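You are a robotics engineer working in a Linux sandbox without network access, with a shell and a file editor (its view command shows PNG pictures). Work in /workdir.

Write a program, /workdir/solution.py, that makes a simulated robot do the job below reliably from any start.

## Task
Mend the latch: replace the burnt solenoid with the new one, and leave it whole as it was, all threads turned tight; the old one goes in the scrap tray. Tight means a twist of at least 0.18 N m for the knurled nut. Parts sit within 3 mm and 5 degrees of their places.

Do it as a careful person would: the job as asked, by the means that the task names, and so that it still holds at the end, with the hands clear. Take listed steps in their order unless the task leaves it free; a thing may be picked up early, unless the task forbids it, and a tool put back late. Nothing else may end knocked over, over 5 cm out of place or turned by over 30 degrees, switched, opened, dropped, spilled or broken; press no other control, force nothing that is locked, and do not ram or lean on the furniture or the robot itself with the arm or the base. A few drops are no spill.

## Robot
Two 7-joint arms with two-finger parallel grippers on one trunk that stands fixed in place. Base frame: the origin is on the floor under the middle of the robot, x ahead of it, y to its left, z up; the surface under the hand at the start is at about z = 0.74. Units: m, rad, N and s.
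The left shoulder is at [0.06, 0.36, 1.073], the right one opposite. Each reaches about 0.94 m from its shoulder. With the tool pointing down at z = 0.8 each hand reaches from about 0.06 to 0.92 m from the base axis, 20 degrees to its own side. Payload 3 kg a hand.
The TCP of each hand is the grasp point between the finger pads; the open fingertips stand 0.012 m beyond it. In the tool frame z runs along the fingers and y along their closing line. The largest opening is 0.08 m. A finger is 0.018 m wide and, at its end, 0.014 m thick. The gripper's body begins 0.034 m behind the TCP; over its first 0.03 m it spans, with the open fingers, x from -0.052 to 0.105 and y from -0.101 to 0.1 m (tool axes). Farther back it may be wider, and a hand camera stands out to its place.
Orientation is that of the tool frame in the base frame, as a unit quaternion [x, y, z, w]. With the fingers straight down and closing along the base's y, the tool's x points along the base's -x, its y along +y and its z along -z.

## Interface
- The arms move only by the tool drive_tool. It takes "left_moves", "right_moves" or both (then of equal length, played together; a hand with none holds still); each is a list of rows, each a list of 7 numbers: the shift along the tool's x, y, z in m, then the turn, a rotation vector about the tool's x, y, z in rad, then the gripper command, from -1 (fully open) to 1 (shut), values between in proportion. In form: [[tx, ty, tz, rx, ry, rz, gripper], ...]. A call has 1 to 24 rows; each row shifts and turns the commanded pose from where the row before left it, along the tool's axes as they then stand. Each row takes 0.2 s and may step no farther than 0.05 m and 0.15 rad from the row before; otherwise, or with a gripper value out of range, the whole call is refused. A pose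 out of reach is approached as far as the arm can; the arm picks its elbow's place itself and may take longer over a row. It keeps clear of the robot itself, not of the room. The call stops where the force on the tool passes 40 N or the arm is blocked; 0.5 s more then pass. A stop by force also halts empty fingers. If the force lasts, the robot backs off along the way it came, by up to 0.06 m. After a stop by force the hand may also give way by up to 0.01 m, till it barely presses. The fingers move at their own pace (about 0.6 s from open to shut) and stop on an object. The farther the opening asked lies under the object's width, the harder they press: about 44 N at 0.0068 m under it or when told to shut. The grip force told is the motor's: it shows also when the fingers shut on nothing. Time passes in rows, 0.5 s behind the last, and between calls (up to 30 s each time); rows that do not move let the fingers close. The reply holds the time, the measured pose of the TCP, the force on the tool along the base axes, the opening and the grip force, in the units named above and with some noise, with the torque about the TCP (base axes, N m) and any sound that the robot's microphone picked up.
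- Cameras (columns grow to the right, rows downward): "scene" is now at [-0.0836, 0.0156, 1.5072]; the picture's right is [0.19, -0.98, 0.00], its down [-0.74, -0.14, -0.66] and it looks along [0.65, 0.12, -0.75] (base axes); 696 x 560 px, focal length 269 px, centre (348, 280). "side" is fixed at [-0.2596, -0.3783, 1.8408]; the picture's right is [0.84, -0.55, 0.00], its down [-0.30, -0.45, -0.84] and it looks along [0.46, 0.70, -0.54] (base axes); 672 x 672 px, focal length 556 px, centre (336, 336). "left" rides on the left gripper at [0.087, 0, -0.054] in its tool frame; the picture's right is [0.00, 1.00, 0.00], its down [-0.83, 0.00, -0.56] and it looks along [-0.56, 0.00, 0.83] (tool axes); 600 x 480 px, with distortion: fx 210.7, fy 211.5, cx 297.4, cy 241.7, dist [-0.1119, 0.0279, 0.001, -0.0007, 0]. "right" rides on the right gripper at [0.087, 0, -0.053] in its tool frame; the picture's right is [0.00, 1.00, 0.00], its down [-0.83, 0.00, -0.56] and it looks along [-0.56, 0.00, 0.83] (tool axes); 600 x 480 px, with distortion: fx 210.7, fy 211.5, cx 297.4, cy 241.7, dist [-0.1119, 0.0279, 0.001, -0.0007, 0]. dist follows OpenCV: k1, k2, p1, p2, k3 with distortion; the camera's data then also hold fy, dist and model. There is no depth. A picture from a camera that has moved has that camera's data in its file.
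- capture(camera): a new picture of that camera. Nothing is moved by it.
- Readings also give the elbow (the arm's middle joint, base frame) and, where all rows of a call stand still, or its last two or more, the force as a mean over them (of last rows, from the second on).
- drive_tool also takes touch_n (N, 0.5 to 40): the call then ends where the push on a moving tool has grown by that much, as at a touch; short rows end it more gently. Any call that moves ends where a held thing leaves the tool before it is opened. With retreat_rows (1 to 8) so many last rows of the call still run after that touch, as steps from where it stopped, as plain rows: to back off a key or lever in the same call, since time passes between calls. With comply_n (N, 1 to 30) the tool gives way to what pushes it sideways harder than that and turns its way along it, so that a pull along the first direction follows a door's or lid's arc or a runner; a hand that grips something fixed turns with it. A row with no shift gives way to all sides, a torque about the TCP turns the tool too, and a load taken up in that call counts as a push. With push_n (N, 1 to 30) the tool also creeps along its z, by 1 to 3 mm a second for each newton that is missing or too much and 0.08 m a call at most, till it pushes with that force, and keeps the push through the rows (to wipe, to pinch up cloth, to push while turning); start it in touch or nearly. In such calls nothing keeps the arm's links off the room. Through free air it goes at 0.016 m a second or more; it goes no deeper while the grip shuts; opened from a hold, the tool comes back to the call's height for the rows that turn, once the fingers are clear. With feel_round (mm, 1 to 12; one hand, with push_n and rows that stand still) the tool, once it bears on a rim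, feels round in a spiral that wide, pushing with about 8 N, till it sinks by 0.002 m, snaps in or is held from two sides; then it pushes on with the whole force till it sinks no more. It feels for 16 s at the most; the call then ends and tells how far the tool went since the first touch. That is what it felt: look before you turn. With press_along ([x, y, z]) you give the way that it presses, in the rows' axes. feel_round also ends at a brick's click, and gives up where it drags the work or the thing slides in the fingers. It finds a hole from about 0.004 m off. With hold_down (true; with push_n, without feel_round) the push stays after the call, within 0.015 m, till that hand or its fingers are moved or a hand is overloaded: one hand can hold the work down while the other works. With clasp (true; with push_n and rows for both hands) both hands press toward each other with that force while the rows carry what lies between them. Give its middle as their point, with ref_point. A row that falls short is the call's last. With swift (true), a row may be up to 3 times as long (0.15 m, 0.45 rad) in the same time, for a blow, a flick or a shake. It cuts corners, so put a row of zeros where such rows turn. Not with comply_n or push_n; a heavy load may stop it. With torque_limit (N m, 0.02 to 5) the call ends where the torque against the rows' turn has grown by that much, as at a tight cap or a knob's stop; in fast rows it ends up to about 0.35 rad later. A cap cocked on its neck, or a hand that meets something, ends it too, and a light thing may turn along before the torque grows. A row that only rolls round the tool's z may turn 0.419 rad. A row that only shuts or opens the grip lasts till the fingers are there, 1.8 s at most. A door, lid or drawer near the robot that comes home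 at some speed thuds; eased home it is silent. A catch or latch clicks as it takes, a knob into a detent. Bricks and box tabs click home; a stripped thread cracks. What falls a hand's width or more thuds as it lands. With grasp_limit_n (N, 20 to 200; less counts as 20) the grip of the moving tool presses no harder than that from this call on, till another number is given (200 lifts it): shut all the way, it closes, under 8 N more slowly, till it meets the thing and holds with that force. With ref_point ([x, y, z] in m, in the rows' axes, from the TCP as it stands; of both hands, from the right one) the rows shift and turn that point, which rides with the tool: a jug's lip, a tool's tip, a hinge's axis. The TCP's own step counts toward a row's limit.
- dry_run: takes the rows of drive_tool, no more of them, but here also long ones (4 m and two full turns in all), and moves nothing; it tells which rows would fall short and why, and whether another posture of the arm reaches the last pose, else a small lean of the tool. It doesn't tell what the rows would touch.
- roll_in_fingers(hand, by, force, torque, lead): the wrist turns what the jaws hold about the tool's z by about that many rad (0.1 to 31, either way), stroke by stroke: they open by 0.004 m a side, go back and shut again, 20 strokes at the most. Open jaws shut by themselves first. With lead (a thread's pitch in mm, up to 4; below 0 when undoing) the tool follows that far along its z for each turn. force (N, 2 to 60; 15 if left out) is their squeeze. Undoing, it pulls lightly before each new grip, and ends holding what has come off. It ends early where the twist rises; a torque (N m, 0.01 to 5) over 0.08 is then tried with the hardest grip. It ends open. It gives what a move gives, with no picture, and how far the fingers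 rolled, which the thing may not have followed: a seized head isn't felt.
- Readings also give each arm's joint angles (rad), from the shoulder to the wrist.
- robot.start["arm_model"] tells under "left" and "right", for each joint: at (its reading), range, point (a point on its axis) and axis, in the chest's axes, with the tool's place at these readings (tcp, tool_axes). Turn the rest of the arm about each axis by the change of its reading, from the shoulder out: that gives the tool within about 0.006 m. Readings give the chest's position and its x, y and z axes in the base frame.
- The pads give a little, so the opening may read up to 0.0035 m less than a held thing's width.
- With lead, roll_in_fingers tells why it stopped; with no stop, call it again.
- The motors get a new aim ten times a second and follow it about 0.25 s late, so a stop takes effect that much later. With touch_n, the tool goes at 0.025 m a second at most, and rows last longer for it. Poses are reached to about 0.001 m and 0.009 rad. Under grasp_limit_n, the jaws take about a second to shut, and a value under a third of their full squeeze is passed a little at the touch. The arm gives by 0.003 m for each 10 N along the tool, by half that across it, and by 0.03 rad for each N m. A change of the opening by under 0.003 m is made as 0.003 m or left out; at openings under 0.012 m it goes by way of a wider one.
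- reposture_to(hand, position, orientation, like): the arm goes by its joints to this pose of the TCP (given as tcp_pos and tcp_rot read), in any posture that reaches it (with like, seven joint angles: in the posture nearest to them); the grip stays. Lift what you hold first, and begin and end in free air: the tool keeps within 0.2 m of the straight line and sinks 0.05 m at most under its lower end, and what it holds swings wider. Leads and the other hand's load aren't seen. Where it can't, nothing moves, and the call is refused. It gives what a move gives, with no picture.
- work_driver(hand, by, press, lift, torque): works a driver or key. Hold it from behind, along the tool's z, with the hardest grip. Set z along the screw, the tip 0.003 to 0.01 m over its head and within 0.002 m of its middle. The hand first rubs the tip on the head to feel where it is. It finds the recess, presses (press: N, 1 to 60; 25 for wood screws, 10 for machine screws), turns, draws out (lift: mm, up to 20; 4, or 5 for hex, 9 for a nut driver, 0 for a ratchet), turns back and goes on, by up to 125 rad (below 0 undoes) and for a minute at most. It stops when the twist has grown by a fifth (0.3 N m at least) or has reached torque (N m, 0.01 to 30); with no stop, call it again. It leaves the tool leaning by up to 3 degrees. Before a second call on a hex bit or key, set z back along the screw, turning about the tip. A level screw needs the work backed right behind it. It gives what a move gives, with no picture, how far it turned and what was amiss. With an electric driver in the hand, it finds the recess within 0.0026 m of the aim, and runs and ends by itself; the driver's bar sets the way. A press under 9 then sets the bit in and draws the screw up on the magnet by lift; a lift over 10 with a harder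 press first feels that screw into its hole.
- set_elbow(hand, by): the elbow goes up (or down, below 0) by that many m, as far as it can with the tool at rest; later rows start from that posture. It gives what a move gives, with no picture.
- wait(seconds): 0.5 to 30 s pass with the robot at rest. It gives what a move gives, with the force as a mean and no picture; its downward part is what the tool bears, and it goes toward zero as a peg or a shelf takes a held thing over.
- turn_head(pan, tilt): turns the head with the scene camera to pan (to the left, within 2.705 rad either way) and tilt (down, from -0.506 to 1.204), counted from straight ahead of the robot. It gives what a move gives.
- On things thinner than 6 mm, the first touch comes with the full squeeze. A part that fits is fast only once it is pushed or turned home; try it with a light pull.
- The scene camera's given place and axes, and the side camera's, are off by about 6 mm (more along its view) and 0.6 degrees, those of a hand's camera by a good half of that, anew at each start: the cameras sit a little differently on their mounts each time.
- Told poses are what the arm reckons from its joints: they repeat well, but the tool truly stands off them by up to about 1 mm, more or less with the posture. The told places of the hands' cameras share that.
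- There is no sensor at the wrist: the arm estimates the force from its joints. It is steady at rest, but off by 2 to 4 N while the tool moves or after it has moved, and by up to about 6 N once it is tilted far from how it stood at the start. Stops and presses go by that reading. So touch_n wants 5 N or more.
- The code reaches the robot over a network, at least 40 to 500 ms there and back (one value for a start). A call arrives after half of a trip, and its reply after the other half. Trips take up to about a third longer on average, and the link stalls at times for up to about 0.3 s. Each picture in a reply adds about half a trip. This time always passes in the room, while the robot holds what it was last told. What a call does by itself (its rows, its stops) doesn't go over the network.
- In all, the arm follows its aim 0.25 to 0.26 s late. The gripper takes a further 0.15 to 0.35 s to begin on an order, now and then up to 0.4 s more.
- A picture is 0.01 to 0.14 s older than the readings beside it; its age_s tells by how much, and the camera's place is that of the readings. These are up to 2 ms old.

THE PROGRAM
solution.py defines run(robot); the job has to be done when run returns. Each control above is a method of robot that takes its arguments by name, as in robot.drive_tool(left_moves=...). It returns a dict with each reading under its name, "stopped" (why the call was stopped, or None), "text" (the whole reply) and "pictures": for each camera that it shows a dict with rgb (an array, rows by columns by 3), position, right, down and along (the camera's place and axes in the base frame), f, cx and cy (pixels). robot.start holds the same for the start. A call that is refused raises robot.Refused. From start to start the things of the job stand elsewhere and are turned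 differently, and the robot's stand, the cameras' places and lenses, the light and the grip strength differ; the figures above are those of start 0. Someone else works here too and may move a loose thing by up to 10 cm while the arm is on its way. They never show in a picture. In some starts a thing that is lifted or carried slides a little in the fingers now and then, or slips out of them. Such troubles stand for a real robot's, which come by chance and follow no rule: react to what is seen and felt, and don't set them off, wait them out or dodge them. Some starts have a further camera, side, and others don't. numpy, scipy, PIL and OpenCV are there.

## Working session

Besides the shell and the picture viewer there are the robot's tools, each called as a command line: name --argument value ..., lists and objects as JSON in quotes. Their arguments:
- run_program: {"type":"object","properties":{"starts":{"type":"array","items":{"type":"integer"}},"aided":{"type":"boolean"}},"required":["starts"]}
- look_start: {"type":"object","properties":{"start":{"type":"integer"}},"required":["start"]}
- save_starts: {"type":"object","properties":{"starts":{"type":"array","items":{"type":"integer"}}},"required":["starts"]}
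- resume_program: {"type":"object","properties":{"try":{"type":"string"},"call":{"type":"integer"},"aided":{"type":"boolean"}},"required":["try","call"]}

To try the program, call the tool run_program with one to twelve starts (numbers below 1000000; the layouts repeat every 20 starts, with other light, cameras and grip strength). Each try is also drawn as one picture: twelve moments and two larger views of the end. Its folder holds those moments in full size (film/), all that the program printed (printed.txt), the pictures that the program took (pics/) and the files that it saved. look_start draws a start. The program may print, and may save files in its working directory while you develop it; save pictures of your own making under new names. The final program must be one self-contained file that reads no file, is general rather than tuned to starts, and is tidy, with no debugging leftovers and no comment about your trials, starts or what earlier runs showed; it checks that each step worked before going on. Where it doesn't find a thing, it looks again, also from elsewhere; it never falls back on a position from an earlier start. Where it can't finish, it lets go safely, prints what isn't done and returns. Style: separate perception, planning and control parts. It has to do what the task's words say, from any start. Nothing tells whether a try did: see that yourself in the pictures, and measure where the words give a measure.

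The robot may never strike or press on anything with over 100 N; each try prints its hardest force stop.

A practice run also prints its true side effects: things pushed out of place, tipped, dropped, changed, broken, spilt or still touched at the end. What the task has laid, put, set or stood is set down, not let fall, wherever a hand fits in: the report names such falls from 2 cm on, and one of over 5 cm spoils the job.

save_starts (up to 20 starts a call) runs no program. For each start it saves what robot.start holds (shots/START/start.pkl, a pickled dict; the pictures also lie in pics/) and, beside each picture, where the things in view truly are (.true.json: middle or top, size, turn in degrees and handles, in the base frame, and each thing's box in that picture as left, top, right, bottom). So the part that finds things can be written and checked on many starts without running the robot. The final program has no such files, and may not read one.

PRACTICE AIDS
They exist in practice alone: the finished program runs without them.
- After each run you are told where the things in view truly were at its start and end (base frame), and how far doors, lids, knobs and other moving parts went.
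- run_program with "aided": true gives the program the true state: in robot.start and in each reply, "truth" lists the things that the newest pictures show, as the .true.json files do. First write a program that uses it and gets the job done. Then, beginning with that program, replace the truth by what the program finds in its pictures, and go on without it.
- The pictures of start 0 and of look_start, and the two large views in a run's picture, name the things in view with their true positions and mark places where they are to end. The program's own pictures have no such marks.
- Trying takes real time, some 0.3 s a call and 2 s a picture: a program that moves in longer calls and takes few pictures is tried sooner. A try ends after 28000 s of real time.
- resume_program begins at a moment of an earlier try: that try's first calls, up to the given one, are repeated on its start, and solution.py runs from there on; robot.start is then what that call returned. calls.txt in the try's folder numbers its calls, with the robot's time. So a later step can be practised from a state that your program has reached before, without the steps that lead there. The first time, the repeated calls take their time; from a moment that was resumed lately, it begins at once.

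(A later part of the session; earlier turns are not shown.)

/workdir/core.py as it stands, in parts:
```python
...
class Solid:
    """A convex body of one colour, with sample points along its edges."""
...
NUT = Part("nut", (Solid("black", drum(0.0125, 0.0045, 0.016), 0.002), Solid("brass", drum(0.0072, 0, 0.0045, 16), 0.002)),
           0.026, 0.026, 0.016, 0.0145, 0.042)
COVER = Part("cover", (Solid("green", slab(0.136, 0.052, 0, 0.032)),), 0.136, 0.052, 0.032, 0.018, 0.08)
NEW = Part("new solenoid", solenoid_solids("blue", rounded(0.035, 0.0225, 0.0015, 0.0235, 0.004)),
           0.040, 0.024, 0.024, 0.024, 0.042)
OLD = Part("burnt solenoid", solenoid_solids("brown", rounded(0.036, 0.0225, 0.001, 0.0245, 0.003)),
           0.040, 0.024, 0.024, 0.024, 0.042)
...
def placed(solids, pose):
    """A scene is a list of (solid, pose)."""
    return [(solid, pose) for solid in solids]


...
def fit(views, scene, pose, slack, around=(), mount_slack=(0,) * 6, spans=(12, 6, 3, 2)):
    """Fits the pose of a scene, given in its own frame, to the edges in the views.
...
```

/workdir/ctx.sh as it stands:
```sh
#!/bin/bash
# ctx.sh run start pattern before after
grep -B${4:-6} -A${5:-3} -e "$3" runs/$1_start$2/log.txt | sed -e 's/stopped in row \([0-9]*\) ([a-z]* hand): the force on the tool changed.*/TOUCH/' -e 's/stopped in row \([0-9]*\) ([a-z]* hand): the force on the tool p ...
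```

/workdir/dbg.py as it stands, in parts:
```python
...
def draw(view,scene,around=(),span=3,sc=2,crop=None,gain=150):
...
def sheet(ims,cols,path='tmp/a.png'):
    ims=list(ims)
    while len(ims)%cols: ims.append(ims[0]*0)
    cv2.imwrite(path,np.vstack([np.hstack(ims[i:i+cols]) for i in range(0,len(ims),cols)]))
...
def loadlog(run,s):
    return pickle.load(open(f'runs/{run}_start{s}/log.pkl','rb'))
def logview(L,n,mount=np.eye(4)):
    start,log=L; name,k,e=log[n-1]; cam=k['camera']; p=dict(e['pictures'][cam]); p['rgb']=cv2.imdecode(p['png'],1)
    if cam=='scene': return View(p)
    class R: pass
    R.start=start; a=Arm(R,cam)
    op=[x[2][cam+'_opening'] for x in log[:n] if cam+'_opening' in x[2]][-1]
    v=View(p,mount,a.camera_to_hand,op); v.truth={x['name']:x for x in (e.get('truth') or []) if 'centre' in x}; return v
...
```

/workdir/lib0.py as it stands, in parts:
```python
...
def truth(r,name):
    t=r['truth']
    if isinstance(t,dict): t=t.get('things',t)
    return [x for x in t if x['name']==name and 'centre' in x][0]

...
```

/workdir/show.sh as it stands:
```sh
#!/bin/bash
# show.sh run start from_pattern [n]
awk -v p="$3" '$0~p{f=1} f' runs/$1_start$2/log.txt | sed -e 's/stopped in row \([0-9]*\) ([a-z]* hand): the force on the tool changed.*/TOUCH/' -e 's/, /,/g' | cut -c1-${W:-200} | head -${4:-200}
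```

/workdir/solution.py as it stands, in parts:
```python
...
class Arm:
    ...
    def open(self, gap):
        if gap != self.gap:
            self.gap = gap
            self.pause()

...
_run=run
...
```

```bash
cd /workdir && for s in 7 14; do echo "== $s"; W=200 ./ctx.sh 024 $s '^#.*passed its limit' 8 14 | grep -v 'fitted\|rough_pose\|spots' | head -60; done
```

```text
== 7
#110 t225.7 drive r 9  [0.484,-0.0779,0.7786] [-0.1,-0.4,89.7] F [-5.5,-3.0,31.1] Tz 0.03 o 0.0515 30.7  
      TRUTH {'latch c': ([0.484,-0.073,0.756],-91.0,0)}
!! set_down the right hand did not arrive (it fell short)
!! take_off the right hand did not arrive (it fell short)
>> let_go
#111 t226.7 drive r 1  [0.4841,-0.0778,0.7785] [-0.1,-0.6,89.8] F [-4.8,-2.7,29.8] Tz 0.06 o 0.0515 30.6  
     parking_place [482.5,-79.5,740.0][0.0,0.0,89.9]
>> set_down
#112 t233.2 drive r 1  [0.486,-0.0778,0.7782] [0.0,-0.5,89.7] F [2.4,-2.0,0.0] Tz -0.03 o 0.0515 30.9  FORCE55 row 1
      TRUTH {'latch c': ([0.486,-0.073,0.756],-91.0,0)}
!! set_down the right hand did not arrive (FORCE55 row 1
     parking_place [482.5,-79.5,740.0][0.0,0.0,89.9]
>> set_down
#113 t239.2 drive r 1  [0.4857,-0.0777,0.7782] [-0.2,-0.3,89.7] F [3.9,-2.9,23.9] Tz 0.12 o 0.0515 30.8  
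!! set_down the right hand did not arrive (it fell short)
#114 t240.4 drive r 13 {'touch_n': 8.0} [0.4856,-0.0777,0.7783] [-0.1,-0.2,89.7] F [2.4,-2.1,0.5] Tz 0.08 o 0.0515 30.8  TOUCH
#115 t241.6 drive r 1  [0.4865,-0.0775,0.7781] [0.0,-0.3,89.7] F [1.6,-2.2,-0.2] Tz -0.01 o 0.0637 0.1  
      TRUTH {'latch c': ([0.487,-0.073,0.756],-91.0,0)}
#116 t243.6 drive r 6  [0.4871,-0.0773,0.8497] [-0.2,-0.3,89.7] F [1.8,-0.8,-0.3] Tz -0.09 o 0.0637 0.1  
>> take_off cover
>> locate cover
#117 t244.9 drive r 1  [0.4871,-0.0772,0.8497] [-0.2,-0.3,89.7] F [1.9,-0.7,-0.1] Tz -0.09 o 0.0796 0.0  
#118 t249.1 drive r 17  [0.4862,-0.0776,0.8767] [-0.0,-0.1,-146.4] F [1.5,-2.1,-1.5] Tz -0.07 o 0.0796 0.1  
== 14
#80 capture right
      TRUTH {'burnt s': ([0.548,-0.081,0.765],-90.0,0)}
     fit green [546.2,-49.7,821.1][0.3,0.0,90.1] -> [546.2,-49.7,820.9][0.3,-0.2,90.1] sup 0.70
     fit green [546.2,-49.7,813.1][0.3,0.0,90.1] -> [546.2,-49.7,820.9][0.3,-0.2,90.1] sup 0.70
     fit green [546.1,-49.7,805.1][0.3,0.0,90.1] -> [546.2,-49.7,820.9][0.3,-0.2,90.1] sup 0.70
     in_fingers {'resting': False} [0.1,-0.0,-18.2][0.0,-0.2,0.0]
     parking_place [547.4,-229.4,740.0][0.0,0.0,89.7]
>> set_down
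#81 t159.1 drive r 13  [0.548,-0.2277,0.7842] [0.3,0.0,89.8] F [1.6,-0.6,0.5] Tz -0.02 o 0.0521 0.1  FORCE40 row 13
      TRUTH {'latch c': ([0.546,-0.223,0.756],-91.0,0)}
!! set_down the right hand did not arrive (FORCE40 row 13
!! take_off the right hand did not arrive (FORCE40 row 13
>> let_go
#82 t160.8 drive r 1  [0.5482,-0.2276,0.7844] [0.3,0.0,89.8] F [1.8,-0.8,0.9] Tz -0.06 o 0.0 27.1  
      TRUTH {'latch c': ([0.54,-0.223,0.756],-90.0,0)}
#83 t162.2 drive r 1  [0.5481,-0.2276,0.7844] [0.3,0.0,89.8] F [1.4,-1.1,0.6] Tz -0.15 o 0.012 0.0  
      TRUTH {'latch c': ([0.541,-0.223,0.756],-90.0,0)}
#84 t164.1 drive r 6  [0.5483,-0.2273,0.8496] [0.3,0.0,89.8] F [1.3,-1.2,0.2] Tz -0.16 o 0.012 0.2  
>> take_off cover
>> locate cover
#85 t166.1 drive r 1  [0.5483,-0.2271,0.8495] [0.3,0.0,89.8] F [1.3,-1.3,0.1] Tz -0.16 o 0.0799 0.1  
#86 t169.8 drive r 15  [0.5493,-0.2272,0.8808] [0.1,-0.2,-165.1] F [1.4,0.2,0.7] Tz -0.12 o 0.0799 0.0  
#87 capture right
```

```bash
cd /workdir && for s in 1 3; do echo "== $s"; W=200 ./ctx.sh 024 $s '^#.*passed its limit' 3 3 | grep -v 'fitted\|rough_pose\|spots' | tail -9; done; grep -h "held thing left" runs/0*/log.txt | cut -c1-60 | awk '{print $3,$4,$5,$6,$7}' | sort | uniq -c | sort -rn | head -20
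```

```text
== 1
#260 t457.3 drive r 2  [0.398,-0.0994,0.8255] [0.0,0.2,110.9] F [-0.4,-1.1,-1.9] Tz -0.22 o 0.0422 0.1  
#261 t458.6 drive r 1  [0.3975,-0.0991,0.8262] [-0.1,0.2,110.9] F [0.0,-0.8,-1.9] Tz -0.21 o 0.0121 0.1  
#262 t459.4 drive r 1  [0.3975,-0.0991,0.8262] [-0.1,0.2,110.9] F [-0.1,-0.8,-1.9] Tz -0.21 o 0.0121 0.0  
#263 t461.1 drive r 7 {'touch_n': 8.0} [0.3984,-0.0984,0.8136] [-0.1,0.2,110.9] F [-1.9,-0.9,-1.1] Tz -0.02 o 0.0121 0.0  FORCE40 row 6
#264 t461.9 drive r 1  [0.3982,-0.0987,0.82] [-0.1,0.2,110.9] F [-2.0,-0.5,-1.3] Tz -0.12 o 0.0121 0.0  
     feel_height 0.0002
>> withdraw
== 3
!! install the right hand did not arrive (FORCE40 row 4
--
#354 t603.5 drive r 2  [0.398,0.05,0.8272] [0.0,-0.3,123.7] F [1.0,0.7,-1.0] Tz -0.19 o 0.0418 0.0  
#355 t604.6 drive r 1  [0.398,0.0501,0.8271] [0.0,-0.3,123.7] F [1.1,0.6,-1.2] Tz -0.18 o 0.0118 0.0  
#356 t605.4 drive r 1  [0.398,0.0501,0.8271] [0.0,-0.3,123.7] F [1.0,0.6,-1.2] Tz -0.18 o 0.0118 0.0  
#357 t607.1 drive r 7 {'touch_n': 8.0} [0.3979,0.0509,0.8133] [0.0,-0.3,123.7] F [0.7,1.1,0.8] Tz 0.04 o 0.0118 0.2  FORCE40 row 6
#358 t607.9 drive r 1  [0.3979,0.0507,0.8203] [0.0,-0.3,123.7] F [1.1,1.6,-0.6] Tz -0.15 o 0.0118 0.0  
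     feel_height 0.0
>> withdraw
     10 the right hand did not
      5 the left hand did not
      1 drive r 9 [0.4984, -0.1192,
      1 drive r 9 [0.4925, -0.118,
      1 drive r 8 [0.6667, -0.1191,
      1 drive r 8 [0.627, -0.1219,
      1 drive r 8 [0.6204, -0.121,
      1 drive r 8 [0.5579, -0.1206,
      1 drive r 8 [0.4045, -0.1183,
      1 drive r 8 [0.3979, -0.118,
      1 drive r 8 [0.3781, -0.0106,
      1 drive r 7 [0.6502, -0.118,
      1 drive r 7 [0.3665, -0.0776,
      1 drive r 5 [0.3399, -0.005,
      1 drive r 4 [0.4002, 0.0226,
      1 drive r 23 [0.3827, -0.0431,
      1 drive r 20 [0.4264, -0.0513,
      1 drive r 13 [0.5265, -0.3251,
      1 drive r 13 [0.4894, 0.0053,
      1 drive r 10 [0.5472, 0.0517,
```

```bash
cd /workdir && cat src/x_slip.py | head -40; for s in 1 3 5 7 11 14; do echo "== $s"; cat runs/024_start$s/printed.txt | cut -c1-150; W=170 ./ctx.sh 024 $s '^#.*held thing left' 1 1 | grep -v 'fitted\|rough_pose\|spots'; done
```

```text
def _truth(p,name):
    for n,k,e in reversed(_LOG):
        for x in e.get('truth') or []:
            if x['name']==name and 'centre' in x: return x
def _tp(x):
    c=np.array(x['centre'],float);a=np.radians(x['yaw'])
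    if 'solenoid' in x['name']: c[:2]+=0.006*np.array([np.cos(a),np.sin(a)]);a+=np.pi
    return shift(c[0],c[1],TABLE,rz=a)
def _run(robot):
    job=Job(robot); job.survey(); arm=job.right; say=robot.say
    rng=np.random.default_rng(1)
    A=job.latch@shift(x=-0.17); 
    for cyc in range(16):
        grip=(20,40)[cyc%2]; h=(0.012,0.05)[(cyc//2)%2]
        x=_truth(robot,'solenoid'); P=_tp(x); job.where[NEW]=P
        if not comfortable('right',P@shift(z=0.024)): P=P@shift(rz=np.pi)
        arm.open(0.05)
        job.travel(arm,P@shift(z=0.06)); arm.look()
        x=_truth(robot,'solenoid'); Q=_tp(x)
        if apart(Q,P)>0.003: continue
        arm.lower(TABLE+0.024); arm.close(grip)
        if not arm.holds(NEW): say('MISSED'); arm.open(0.05); arm.rise(0.04); continue
        job.hold=Hold(arm,NEW,shift(z=-0.024))
        def rel():
            x=_truth(robot,'solenoid'); return np.round(apply(np.linalg.inv(arm.pose),x['centre'])*1000,1).tolist(), round(float(np.degrees(wrapped(np.radians(x['yaw'])-heading(arm.pose))))), x['tilt']
        say('CYC',cyc,grip,h,rel())
        try:
            if apart(P,A)>0.05: job.travel(arm,upright(shift(z=0.024+h)@A,heading(arm.aim)))
            for k in range(3):
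                for dx in (0.12,0.0):
                    arm.reach(upright(shift(x=dx,z=0.024+h)@A,heading(arm.aim)),speed=0.08); say('REL',rel())
            arm.lower(TABLE+0.012); job.release()
        except Trouble as e:
            say('SLIP',cyc,grip,h,rel(),str(e)[:60]); job.hold=None; arm.look(); say('AFTER',rel()); arm.open(0.05); arm.rise(0.04)
== 1
The latch is mended, and the burnt solenoid lies in the scrap tray.
== 3
the right hand did not arrive (stopped in row 4 (right hand): the force on the tool passed its limit at 40 N (the readings are from after the stop); t
the nut does not go into its place; trying again
The latch is mended, and the burnt solenoid lies in the scrap tray.
== 5
The latch is mended, and the burnt solenoid lies in the scrap tray.
== 7
the right hand did not arrive (stopped in row 6 (right hand): the held thing left the tool; the commanded pose is now the measured one); trying again
the right hand did not arrive (it fell short); trying again
The latch is mended, and the burnt solenoid lies in the scrap tray.
>> set_down
#81 t164.3 drive r 13  [0.4894,0.0053,0.8168] [-0.2,-0.0,89.9] F [0.9,-0.8,-0.7] Tz 0.12 o 0.0418 0.1  SLIP row 6
      TRUTH {'latch c': ([0.493,0.04,0.775],-81.0,11)}
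== 11
the right hand did not arrive (stopped in row 17 (right hand): the held thing left the tool; the commanded pose is now the measured one); trying again
The latch is mended, and the burnt solenoid lies in the scrap tray.
>> insert
#134 t237.5 drive r 23  [0.3827,-0.0431,0.8002] [0.4,-0.2,126.0] F [-0.3,0.4,0.5] Tz -0.11 o 0.0 29.7  SLIP row 17
      TRUTH {'solenoi': ([0.32,-0.024,0.752],0.0,0)}
== 14
the right hand did not arrive (stopped in row 13 (right hand): the force on the tool passed its limit at 40 N (the readings are from after the stop); 
the left hand did not arrive (stopped in row 10 (left hand): the held thing left the tool; the commanded pose is now the measured one); trying again
the left hand did not arrive (stopped in row 5 (left hand): the held thing left the tool; the commanded pose is now the measured one); trying again
The latch is mended, and the burnt solenoid lies in the scrap tray.
#124 t244.8 drive l 1 {'grasp_limit_n': 50} [0.5477,-0.0876,0.7766] [-0.1,0.2,-90.2] F [0.7,0.9,-0.1] Tz 0.2 o 0.0235 40.1  
#125 t247.3 drive l 10  [0.5476,-0.0875,0.8221] [-0.0,0.2,-90.2] F [0.0,1.3,-0.7] Tz -0.25 o 0.0 30.0  SLIP row 10
!! pick the left hand did not arrive (SLIP row 10
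--
      TRUTH {'burnt s': ([0.548,-0.081,0.765],-90.0,1)}
#151 t300.7 drive l 10  [0.5473,-0.0882,0.8002] [-0.2,-0.1,-90.3] F [1.1,0.1,1.0] Tz -0.13 o 0.0134 0.0  SLIP row 5
      TRUTH {'burnt s': ([0.548,-0.081,0.765],-90.0,0)}
```

```bash
cd /workdir && cat dbg.py && cat > replay.py <<'EOF'
# replay a logged run with its own solution.py; hooks may be set before
import importlib.util, pickle, cv2, numpy as np, sys
class Refused(Exception): pass
class Done(BaseException): pass
class Fake:
    Refused=Refused
    def __init__(s,run,start):
        s.start,s.log=pickle.load(open(f'runs/{run}_start{start}/log.pkl','rb')); s.n=0; s.truth={}
    def __getattr__(s,name):
        def call(**k):
            if s.n>=len(s.log): raise Done()
            nm,kk,e=s.log[s.n]; s.n+=1
            if nm!=name: print('DIVERGED',s.n,nm,name); raise Done()
            r=dict(e); r['pictures']={c:{**p,'rgb':cv2.imdecode(p['png'],-1)} for c,p in e['pictures'].items()}
            for x in r.get('truth') or []: s.truth[x['name']]=x
            return r
        return call
def load(run,start):
    spec=importlib.util.spec_from_file_location(f'sol{run}_{start}',f'runs/{run}_start{start}/solution.py')
    m=importlib.util.module_from_spec(spec); sys.modules[spec.name]=m; spec.loader.exec_module(m); return m,Fake(run,start)
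def play(m,f):
    try: m._run(f)
    except Done: pass
EOF
cat > t19.py <<'EOF'
import sys,pickle
from replay import *
run,start=sys.argv[1],int(sys.argv[2])
m,f=load(run,start)
orig=m.in_fingers; out=[]
NAMES={'nut':'knurled nut','cover':'latch cover','new solenoid':'solenoid'}
def hook(view,part,offset,around,resting):
    tr=[x for n,x in f.truth.items() if n.startswith(NAMES[part.name][:7])]
    out.append(dict(n=f.n,part=part.name,offset=offset.copy(),around=[(s.colour,s.corners,p) for s,p in around],resting=resting,mount=np.linalg.inv(view.told)@view.pose,truth=tr[0] if tr else None))
    return orig(view,part,offset,around,resting)
m.in_fingers=hook
play(m,f)
pickle.dump(out,open(f'tmp/inf_{run}_{start}.pkl','wb')); print(run,start,len(out),f.n,len(f.log))
EOF
(for s in 1 3 5; do OMP_NUM_THREADS=1 python3 t19.py 024 $s; done) > tmp/o1.txt 2>&1 &
(for s in 7 11 14; do OMP_NUM_THREADS=1 python3 t19.py 024 $s; done) > tmp/o2.txt 2>&1; wait; cut -c1-100 tmp/o1.txt tmp/o2.txt
```

```text
from core import *
import pickle
def draw(view,scene,around=(),span=3,sc=2,crop=None,gain=150):
    im=np.clip(255*(np.clip(view.image*gain/255,0,1))**0.75,0,255).astype(np.uint8)[:,:,::-1]
    im=cv2.resize(im,None,fx=sc,fy=sc,interpolation=cv2.INTER_CUBIC)
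    P=lambda p:tuple(np.round((np.array(p)+0.5)*sc*16-8).astype(int).tolist())
    for s,pose in view.hides:
        pts,_=Solid('x',s.corners,0.002).outline(apply(np.linalg.inv(pose),view.eye))
        for p in view.pixels(apply(pose,pts)): cv2.circle(im,P(p),8,(255,128,0),-1,cv2.LINE_AA,4)
    if scene:
        pts,px,n,c=expected_edges(view,scene,around)
        for p in px: cv2.circle(im,P(p),12,(0,255,255),-1,cv2.LINE_AA,4)
        pts,px,n,c=match_edges(view,scene,around,span)
        for p in px: cv2.circle(im,P(p),10,(255,0,255),-1,cv2.LINE_AA,4)
    if crop: im=im[crop[1]*sc:crop[3]*sc,crop[0]*sc:crop[2]*sc]
    return np.ascontiguousarray(im)
def sheet(ims,cols,path='tmp/a.png'):
    ims=list(ims)
    while len(ims)%cols: ims.append(ims[0]*0)
    cv2.imwrite(path,np.vstack([np.hstack(ims[i:i+cols]) for i in range(0,len(ims),cols)]))
def old(path,opening=0.08,mount=None):
    p=pickle.load(open(path,'rb'));T=np.eye(4);T[:3,:3]=p['R'];T[:3,3]=p['tcp']
    v=View(p,placed(hand_solids(opening),T));v.tool=T;v.truth={x['name']:x for x in (p['truth'] or []) if 'centre' in x}
    if mount is not None: v.pose=v.told@mount
    return v
def ps(P): return str(np.round(P[:3,3]*1000,2))+' '+str(np.round(np.degrees(Rotation.from_matrix(P[:3,:3]).as_euler('xyz')),2))
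def load(run,s): return pickle.load(open(f'runs/{run}_start{s}/data.pkl','rb'))
def mk(d,mount=np.eye(4)):
    v=View(d['pic'],mount,d['c2h'],d['opening']);v.truth={x['name']:x for x in (d.get('truth') or []) if 'centre' in x};return v
def true_pose(T,z=None):
    c=np.array(T['centre'],float);a=np.radians(T['yaw'])
    if 'solenoid' in T['name']: c[:2]+=0.006*np.array([np.cos(a),np.sin(a)]);a+=np.pi
    return shift(c[0],c[1],T['foot_top_z'][0] if z is None else z,rz=a)
def draw_bench(v,B,truth=None):
    im=draw(v,[],sc=1)
    xs,ys=np.meshgrid(np.arange(0.1,1.1,0.003),np.arange(-0.7,0.6,0.003));pts=np.stack([xs.ravel(),ys.ravel(),xs.ravel()*0+TABLE+0.001],1)
    def dots(m,c):
        px=v.pixels(pts[m]);px=px[v.shows(px)].round().astype(int);im[px[:,1],px[:,0]]=c
    dots(abs(B.inset(pts))<0.0015,(0,255,255));dots(abs(depth_in(B.leaflet,pts))<0.0015,(255,0,255))
    for h in B.heaps: dots(abs(depth_in(h,pts+[0,0,0.02]))<0.0015,(0,255,0))
    return im
def loadlog(run,s):
    return pickle.load(open(f'runs/{run}_start{s}/log.pkl','rb'))
def logview(L,n,mount=np.eye(4)):
    start,log=L; name,k,e=log[n-1]; cam=k['camera']; p=dict(e['pictures'][cam]); p['rgb']=cv2.imdecode(p['png'],1)
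    if cam=='scene': return View(p)
    class R: pass
    R.start=start; a=Arm(R,cam)
    op=[x[2][cam+'_opening'] for x in log[:n] if cam+'_opening' in x[2]][-1]
    v=View(p,mount,a.camera_to_hand,op); v.truth={x['name']:x for x in (e.get('truth') or []) if 'centre' in x}; return v
def pp(xyz,rpy): 
    P=shift(*(np.array(xyz)/1000)); P[:3,:3]=Rotation.from_euler('xyz',rpy,degrees=True).as_matrix(); return P
The latch is mended, and the burnt solenoid lies in the scrap tray.
024 1 10 265 265
the right hand did not arrive (stopped in row 4 (right hand): the force on the tool passed its limit
the nut does not go into its place; trying again
The latch is mended, and the burnt solenoid lies in the scrap tray.
024 3 19 359 359
The latch is mended, and the burnt solenoid lies in the scrap tray.
024 5 10 291 291
the right hand did not arrive (stopped in row 6 (right hand): the held thing left the tool; the comm
the right hand did not arrive (it fell short); trying again
The latch is mended, and the burnt solenoid lies in the scrap tray.
024 7 12 306 306
the right hand did not arrive (stopped in row 17 (right hand): the held thing left the tool; the com
The latch is mended, and the burnt solenoid lies in the scrap tray.
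024 11 12 314 314
the right hand did not arrive (stopped in row 13 (right hand): the force on the tool passed its limi
the left hand did not arrive (stopped in row 10 (left hand): the held thing left the tool; the comma
the left hand did not arrive (stopped in row 5 (left hand): the held thing left the tool; the comman
The latch is mended, and the burnt solenoid lies in the scrap tray.
024 14 12 384 384
```

```bash
cd /workdir && cat > t20.py <<'EOF'
from dbg import *
import sys
P={p.name:p for p in (NUT,COVER,NEW,OLD)}
def e(P): return ' '.join(f'{x:5.1f}' for x in [*(P[:3,3]*1000),*np.degrees(Rotation.from_matrix(P[:3,:3]).as_euler('xyz'))[1:]])
for s in (1,3,5,7,11,14):
    L=loadlog('024',s)
    for c in pickle.load(open(f'tmp/inf_024_{s}.pkl','rb')):
        part=P[c['part']]; v=logview(L,c['n'],c['mount']); around=[(Solid(a,b,1.0),p) for a,b,p in c['around']]
        row=f"{s:2} {c['n']:3} {part.name[:3]} {'R' if c['resting'] else 'L'} z{v.hand[2,3]:.3f} o{c['offset'][2,3]*1000:5.1f}"
        for slack in ([(0.006,0.002,0,0,0,0.01*part.long)] if c['resting'] else [(0,0,0.006,0,0.1*part.long,0),(0.002*part.long,0.001,0.006,0,0.1*part.long,0.01*part.long)]):
            f=fit([v],placed(part.solids,c['offset']),v.hand,slack,around)
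            row+=f" | {e(np.linalg.inv(v.hand)@f.pose)} s{f.support:.2f}"
        print(row)
EOF
python3 t20.py
```

```text
 1  80 cov L z0.820 o-18.0 |   0.0   0.0  -0.9  -0.6   0.0 s0.53 |  -0.4  -0.7  -0.0  -0.5   0.0 s0.88
 1 121 new R z0.763 o-24.0 |   0.5  -0.7   0.0   0.0  -0.0 s0.52
 1 123 new L z0.782 o-24.0 |   0.0  -0.0   0.5  -1.8   0.0 s0.97 |  -0.2  -0.0   0.6  -1.7  -0.3 s1.00
 1 125 new L z0.795 o-24.0 |   0.0  -0.0   0.5  -2.6   0.0 s0.80 |   0.4  -0.2   0.3  -2.8  -0.0 s1.00
 1 155 cov R z0.758 o-18.0 |   0.5  -0.2   0.0   0.0   0.6 s0.30
 1 157 cov L z0.767 o-18.0 |   0.0   0.0   0.4  -0.1   0.0 s0.37 |   0.4  -0.7   1.3  -0.2  -0.1 s0.75
 1 159 cov L z0.820 o-18.0 |  -0.0  -0.0   0.7  -0.3  -0.0 s0.45 |   0.4  -0.6   1.3  -0.1  -0.0 s0.90
 1 190 nut R z0.754 o-14.5 |  -3.8   1.1   0.0   0.0   0.0 s0.38
 1 192 nut L z0.764 o-14.5 |   0.0   0.0  -0.2   0.0  -0.0 s0.60 |   0.0  -0.6  -0.1   0.0  -0.0 s0.67
 1 194 nut L z0.816 o-14.5 |   0.0  -0.0   0.1   0.0   0.0 s0.90 |  -0.0  -0.6   0.1   0.0   0.0 s0.95
 3  81 cov L z0.820 o-18.0 |   0.0   0.0   0.6  -0.6   0.0 s0.51 |   1.3   0.2   0.5  -0.4  -0.1 s0.80
 3 130 new R z0.763 o-24.0 |   3.0   0.4   0.0   0.0   0.2 s0.65
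 3 132 new L z0.774 o-24.0 |   0.0   0.0   0.4  -2.2   0.0 s0.94 |   0.7   0.2  -0.0  -2.5  -0.0 s0.96
 3 153 new R z0.764 o-24.0 |   1.0  -0.0   0.0   0.0  -0.0 s0.61
 3 155 new L z0.774 o-24.0 |   0.0   0.0   0.4  -1.8   0.0 s1.00 |   0.4  -0.1   0.1  -2.0  -0.0 s1.00
 3 177 new R z0.764 o-24.0 |   0.3  -0.4   0.0   0.0  -0.0 s0.61
 3 179 new L z0.774 o-24.0 |   0.0   0.0   0.5  -1.5  -0.0 s1.00 |   0.4  -0.1   0.2  -1.7  -0.1 s0.96
 3 181 new L z0.795 o-24.0 |   0.0  -0.0   0.4  -1.8   0.0 s0.95 |   0.6   0.5   0.0  -1.9  -0.0 s1.00
 3 210 cov R z0.759 o-18.0 |   1.1   0.4   0.0   0.0   0.4 s0.63
 3 212 cov L z0.769 o-18.0 |   0.0  -0.0   0.6   0.0   0.0 s0.84 |  -0.1  -0.2   0.6  -0.0  -0.5 s0.92
 3 214 cov L z0.821 o-18.0 |   0.0   0.0   0.5   0.0   0.0 s0.73 |  -0.1  -0.2   0.6  -0.0  -0.4 s0.80
 3 245 nut R z0.754 o-14.5 |  -3.7  -0.4   0.0   0.0  -0.0 s0.40
 3 247 nut L z0.763 o-14.5 |   0.0   0.0   2.2   0.0   0.0 s0.57 |   0.0   0.2   2.2   0.0   0.0 s0.62
 3 249 nut L z0.814 o-12.3 |   0.0  -0.0  -0.8   0.0  -0.0 s0.57 |   0.0   0.3  -0.8   0.0  -0.0 s0.57
 3 258 nut L z0.814 o-12.3 |  -0.0   0.0  -0.8   0.0   0.0 s0.57 |   0.0   0.2  -0.9   0.0   0.0 s0.57
 3 267 nut L z0.814 o-12.3 |   0.0   0.0  -0.9   0.0   0.0 s0.62 |   0.0   0.4  -0.9   0.0   0.0 s0.57
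 3 299 nut R z0.754 o-14.5 |  -5.3  -3.1   0.0   0.0   0.0 s0.38
 3 301 nut L z0.764 o-14.5 |  -0.0   0.0   1.7   0.0   0.0 s0.64 |  -0.0   0.2   1.7   0.0   0.0 s0.64
 3 303 nut L z0.814 o-12.8 |   0.0  -0.0  -0.4   0.0  -0.0 s0.68 |   0.0   0.2  -0.5   0.0  -0.0 s0.64
 5  81 cov L z0.821 o-18.0 |  -0.0   0.0   0.4  -0.5  -0.0 s0.34 |  -1.5   0.5  -0.2  -0.1   0.2 s0.94
 5 131 new R z0.764 o-24.0 |   1.0   0.1   0.0   0.0  -0.0 s0.57
 5 133 new L z0.773 o-24.0 |   0.0   0.0   0.5  -2.1   0.0 s1.00 |   0.4   0.3   0.3  -2.2  -0.0 s1.00
 5 135 new L z0.796 o-24.0 |  -0.0   0.0   0.5  -2.5  -0.0 s0.91 |   0.4   0.9   0.2  -2.6   0.2 s0.89
 5 166 cov R z0.758 o-18.0 |  -0.8   0.9  -0.0   0.0   0.8 s0.62
 5 168 cov L z0.768 o-18.0 |   0.0   0.0   0.5   0.3   0.0 s0.80 |  -0.1  -0.3   0.9  -0.3  -0.5 s0.87
 5 170 cov L z0.822 o-18.0 |   0.0   0.0   0.6   0.1   0.0 s0.87 |  -0.1  -0.3   0.9  -0.3  -0.5 s0.94
 5 202 nut R z0.754 o-14.5 |  -5.0  -1.3   0.0   0.0  -0.0 s0.27
 5 204 nut L z0.764 o-14.5 |   0.0   0.0   0.4   0.0   0.0 s0.45 |  -0.0   0.6   0.3   0.0   0.0 s0.50
 5 206 nut L z0.817 o-14.5 |   0.0   0.0   0.6   0.0  -0.0 s0.80 |   0.0   0.6   0.5   0.0  -0.0 s0.91
 7  80 cov L z0.822 o-18.0 |   0.0  -0.0  -0.3   0.6  -0.0 s0.39 |  -0.6  -0.5   0.1  -0.3  -0.1 s0.99
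 7 130 cov R z0.758 o-18.0 |  -0.1  -0.3   0.0   0.0  -0.0 s0.55
 7 132 cov L z0.777 o-18.0 |   0.0   0.0   0.8   0.1   0.0 s0.98 |  -0.1  -0.2   0.8   0.0  -0.1 s0.98
 7 181 new R z0.764 o-24.0 |   0.8  -0.3   0.0   0.0  -0.3 s0.73
 7 183 new L z0.774 o-24.0 |  -0.0   0.0   0.4  -1.8   0.0 s0.97 |   0.0  -0.1   0.4  -1.8  -0.3 s0.97
 7 185 new L z0.795 o-24.0 |   0.0  -0.0   0.5  -2.4   0.0 s0.81 |  -0.1   0.0   0.6  -2.3  -0.2 s0.84
 7 215 cov R z0.759 o-18.0 |  -0.0  -0.5   0.0   0.0  -0.0 s0.84
 7 217 cov L z0.769 o-18.0 |   0.0   0.0   0.4   0.2   0.0 s0.99 |  -0.0  -0.0   0.4   0.2   0.0 s0.99
 7 219 cov L z0.822 o-18.0 |   0.0   0.0   0.5   0.2  -0.0 s0.98 |  -0.0  -0.0   0.5   0.2   0.1 s0.98
 7 250 nut R z0.755 o-14.5 |  -3.7   2.0   0.0   0.0  -0.0 s0.41
 7 252 nut L z0.764 o-14.5 |   0.0   0.0  -0.7   0.0  -0.0 s0.48 |   0.0  -0.4  -0.6   0.0  -0.0 s0.52
 7 254 nut L z0.817 o-14.5 |   0.0  -0.0  -0.6   0.0   0.0 s0.86 |   0.0  -0.4  -0.5   0.0   0.0 s0.90
11  80 cov L z0.821 o-18.0 |  -0.0  -0.0  -1.7  -1.0  -0.0 s0.42 |  -0.3   1.2  -0.4  -0.4  -0.1 s0.88
11 131 new R z0.768 o-28.0 |   1.6   0.4   0.0   0.0  -0.1 s0.56
11 133 new L z0.786 o-28.0 |   0.0   0.0   0.4  -2.3  -0.0 s0.84 |  -0.3   0.2   0.7  -2.1  -0.1 s0.89
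11 163 new R z0.764 o-24.0 |   1.1   0.8   0.0   0.0   0.1 s0.71
11 165 new L z0.783 o-24.0 |   0.0   0.0   0.6  -2.2   0.0 s0.83 |  -0.0   0.2   0.9  -3.1   0.2 s0.86
11 167 new L z0.796 o-24.0 |   0.0   0.0   0.1  -1.8   0.0 s0.91 |  -0.1   0.3   0.2  -1.7   0.2 s1.00
11 198 cov R z0.758 o-18.0 |  -0.3   1.4   0.0   0.0   0.3 s0.50
11 200 cov L z0.768 o-18.0 |   0.0   0.0   0.6   0.4  -0.0 s0.79 |  -0.1  -0.3   0.9  -0.1  -0.4 s0.85
11 202 cov L z0.820 o-18.0 |   0.0   0.0   0.8  -0.0   0.0 s0.78 |  -0.1  -0.2   0.9  -0.1  -0.3 s0.79
11 235 nut R z0.755 o-14.5 |  -2.0   0.2   0.0   0.0   0.0 s0.35
11 237 nut L z0.764 o-14.5 |   0.0   0.0   1.8   0.0  -0.0 s0.45 |   0.0   0.6   1.9   0.0  -0.0 s0.50
11 239 nut L z0.817 o-14.5 |   0.0   0.0   1.5   0.0   0.0 s0.65 |   0.0   1.3   1.4   0.0   0.0 s0.75
14  80 cov L z0.821 o-18.0 |   0.0  -0.0  -0.2  -0.2   0.0 s0.70 |  -0.1  -0.4  -0.2  -0.2  -0.4 s0.87
14 100 cov R z0.758 o-18.0 |  -0.5  -0.4  -0.0   0.0  -0.3 s0.89
14 102 cov L z0.776 o-18.0 |   0.0   0.0   0.4   0.0   0.0 s0.99 |  -0.0   0.1   0.4   0.0   0.1 s0.99
14 206 new R z0.764 o-24.0 |  -0.5  -0.9   0.0   0.0  -0.3 s0.61
14 208 new L z0.774 o-24.0 |  -0.0  -0.0   0.5  -2.2   0.0 s0.75 |   0.2  -0.2   0.4  -2.3  -0.2 s0.77
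14 211 new L z0.795 o-24.0 |  -0.0  -0.0  -2.2  -2.5   0.0 s0.67 |  -1.1   0.7  -1.5  -1.8  -0.1 s0.97
14 243 cov R z0.758 o-18.0 |   0.3  -0.3  -0.0   0.0   0.2 s0.79
14 245 cov L z0.768 o-18.0 |   0.0  -0.0   0.4  -0.0  -0.0 s0.97 |  -0.1  -0.1   0.4  -0.0  -0.0 s0.97
14 247 cov L z0.820 o-18.0 |   0.0  -0.0   0.4  -0.0   0.0 s0.76 |  -0.0  -0.0   0.4  -0.0   0.0 s0.76
14 279 nut R z0.755 o-14.5 |  -3.4   0.1   0.0   0.0  -0.0 s0.42
14 281 nut L z0.765 o-14.5 |   0.0   0.0   0.8   0.0  -0.0 s0.52 |   0.0  -0.4   0.8   0.0  -0.0 s0.64
14 283 nut L z0.816 o-14.5 |   0.0   0.0   0.2   0.0   0.0 s0.90 |   0.0  -0.4   0.3   0.0   0.0 s0.81
```

```bash
cd /workdir && cat > t21.py <<'EOF'
from dbg import *
P={p.name:p for p in (NUT,COVER,NEW,OLD)}
ims=[]
for s,ns in ((1,(190,192,194)),(3,(245,247,249)),(11,(235,237,239))):
    L=loadlog('024',s)
    for c in pickle.load(open(f'tmp/inf_024_{s}.pkl','rb')):
        if c['n'] not in ns: continue
        part=P[c['part']]; v=logview(L,c['n'],c['mount']); around=[(Solid(a,b,1.0),p) for a,b,p in c['around']]
        off=c['offset'].copy(); off[2,3]=-0.0145
        ims.append(draw(v,placed(part.solids,v.hand@off),around,span=6,sc=4,crop=(250,250,350,350)))
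sheet(ims,3)
EOF
python3 t21.py
```

```text
(no output)
```

View /workdir/tmp/a.png

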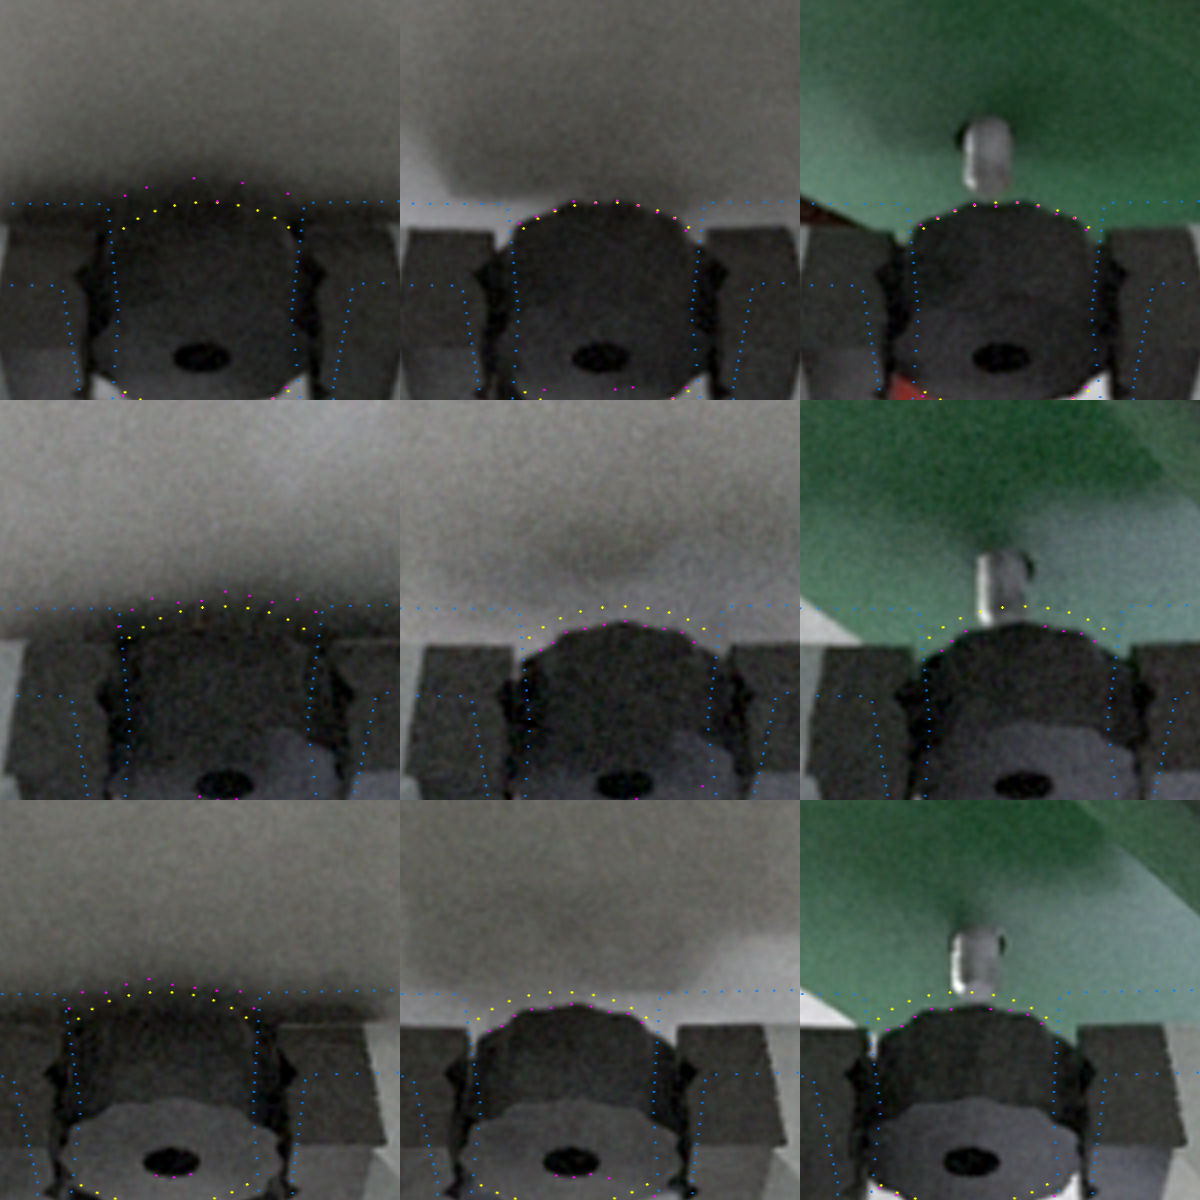

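```bash
cd /workdir && W=200 ./show.sh 024 1 '>> scrap_old' 62 | grep -v 'fitted\|rough_pose\|spots\|capture'
```

```text
>> scrap_old
>> look_in_tray
#87 t158.7 drive r 1  [0.3972,-0.0991,0.8396] [0.2,0.1,90.2] F [-1.3,-0.2,-0.1] Tz 0.01 o 0.0796 0.1  
#88 t163.1 drive r 19  [0.3015,-0.1043,0.8468] [0.2,0.1,-133.0] F [0.0,-0.3,-1.7] Tz -0.04 o 0.0796 0.0  
     fit red [302.3,-104.0,740.0][0.0,0.0,105.0] -> [300.0,-104.0,740.0][0.0,0.0,100.6] sup 0.90
     colour_share scrap tray 0.98
     fit red [301.0,-104.2,740.0][0.0,0.0,97.5] -> [300.0,-104.0,740.0][0.0,0.0,100.6] sup 0.90
     filled False
>> locate burnt solenoid
>> pick burnt solenoid
     proper_grasp right [0.0,0.0,-24.0][0.0,0.0,0.0] w0.024 g0.042 True rest [0.0,0.0,0.0][0.0,0.0,0.0]
#90 t164.6 drive r 1  [0.3015,-0.1043,0.8468] [0.2,0.1,-133.1] F [0.0,-0.3,-1.7] Tz -0.05 o 0.0417 0.2  
#91 t169.1 drive r 19  [0.3972,-0.1374,0.8041] [-0.2,0.3,90.2] F [-1.6,0.3,-2.3] Tz -0.16 o 0.0417 0.2  
#92 t170.1 drive r 2  [0.398,-0.1373,0.8041] [0.4,-0.2,90.2] F [-1.2,-0.1,-1.2] Tz -0.14 o 0.0417 0.1  
#93 t171.1 drive r 2  [0.3979,-0.1374,0.8041] [-0.1,-0.2,90.2] F [-1.0,-0.4,-0.7] Tz -0.18 o 0.0417 0.1  
#94 t173.5 drive r 9 {'touch_n': 8.0} [0.3974,-0.1381,0.7778] [-0.1,-0.2,90.2] F [0.1,-0.8,-0.9] Tz -0.09 o 0.0417 0.0  
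#95 t175.2 drive r 1 {'grasp_limit_n': 50} [0.3977,-0.1376,0.7779] [-0.2,0.2,90.2] F [0.1,-0.3,-0.7] Tz -0.06 o 0.0235 41.4  
      TRUTH {'burnt s': ([0.398,-0.131,0.765],-90.0,1)}
#96 t177.8 drive r 10  [0.3973,-0.1378,0.8263] [-0.2,0.2,90.2] F [-0.2,-0.4,-2.3] Tz -0.14 o 0.0235 41.0  
      TRUTH {'burnt s': ([0.398,-0.131,0.814],-90.0,1)}
>> over_tray
#97 t180.5 drive r 10  [0.2996,-0.1042,0.8036] [-0.3,0.2,155.3] F [-0.8,-0.7,-1.3] Tz 0.16 o 0.0235 41.3  
      TRUTH {'burnt s': ([0.294,-0.101,0.791],-25.0,1)}
     fit red [300.0,-104.0,740.0][0.0,0.0,100.6] -> [298.8,-103.3,740.0][0.0,0.0,100.7] sup 0.51
     colour_share scrap tray 0.98
     fit red [302.5,-104.6,740.0][0.0,0.0,97.5] -> [299.0,-103.3,740.0][0.0,0.0,100.7] sup 0.52
>> set_down
#99 t181.5 drive r 1  [0.299,-0.1031,0.8037] [-0.3,0.2,155.7] F [-0.9,-0.3,-1.6] Tz 0.07 o 0.0235 41.0  
      TRUTH {'burnt s': ([0.293,-0.1,0.791],-24.0,1)}
#100 t184.9 drive r 19 {'touch_n': 8.0} [0.2992,-0.1033,0.769] [-0.3,0.2,155.7] F [-0.9,-0.5,-0.3] Tz -0.14 o 0.0235 40.8  TOUCH
      TRUTH {'burnt s': ([0.293,-0.101,0.756],-24.0,1)}
#101 t186.1 drive r 1  [0.2992,-0.1033,0.769] [-0.2,0.2,155.7] F [-0.9,-0.8,-0.7] Tz -0.15 o 0.0423 0.0  
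      TRUTH {'burnt s': ([0.293,-0.101,0.756],-24.0,0)}
#102 t187.2 drive r 2  [0.2986,-0.1032,0.7949] [-0.2,0.3,155.6] F [0.0,-1.6,-1.7] Tz -0.02 o 0.0423 0.0  
>> look_in_tray
#103 t188.4 drive r 1  [0.2984,-0.1032,0.7948] [-0.2,0.3,155.6] F [-0.2,-1.6,-1.6] Tz -0.03 o 0.0801 0.1  
#104 t191.0 drive r 10  [0.2982,-0.1031,0.8473] [0.2,0.1,-133.2] F [-0.3,-0.7,-1.9] Tz -0.16 o 0.0801 0.1  
     fit red [298.8,-103.3,740.0][0.0,0.0,100.7] -> [300.3,-104.2,740.0][0.0,0.0,100.6] sup 0.92
     colour_share scrap tray 0.94
     fit red [301.1,-104.4,740.0][0.0,0.0,97.5] -> [300.3,-104.2,740.0][0.0,0.0,100.6] sup 0.92
     filled True
>> install new solenoid
>> locate new solenoid
#106 t193.2 drive r 6  [0.4811,-0.1341,0.8268] [0.3,0.2,-151.6] F [-1.2,0.1,-0.5] Tz -0.25 o 0.0801 0.1  
#108 t195.0 drive r 5  [0.4811,-0.1334,0.8275] [0.0,0.2,117.9] F [-0.3,0.1,-1.2] Tz -0.04 o 0.0801 0.2  
#110 t196.8 drive r 5  [0.4809,-0.1337,0.8274] [-0.0,-0.1,28.0] F [-0.1,-0.1,-0.8] Tz -0.27 o 0.0801 0.1  
#112 t198.6 drive r 5  [0.4814,-0.1341,0.8275] [0.1,0.1,-62.1] F [0.8,0.2,-0.2] Tz -0.08 o 0.0801 0.1  
     find new solenoid [479.6,-133.3,740.0][0.0,0.0,149.3]
     sits False
     plunger_signs [0.19300000369548798,0.0]
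     plunger_signs [0.361,0.0]
```

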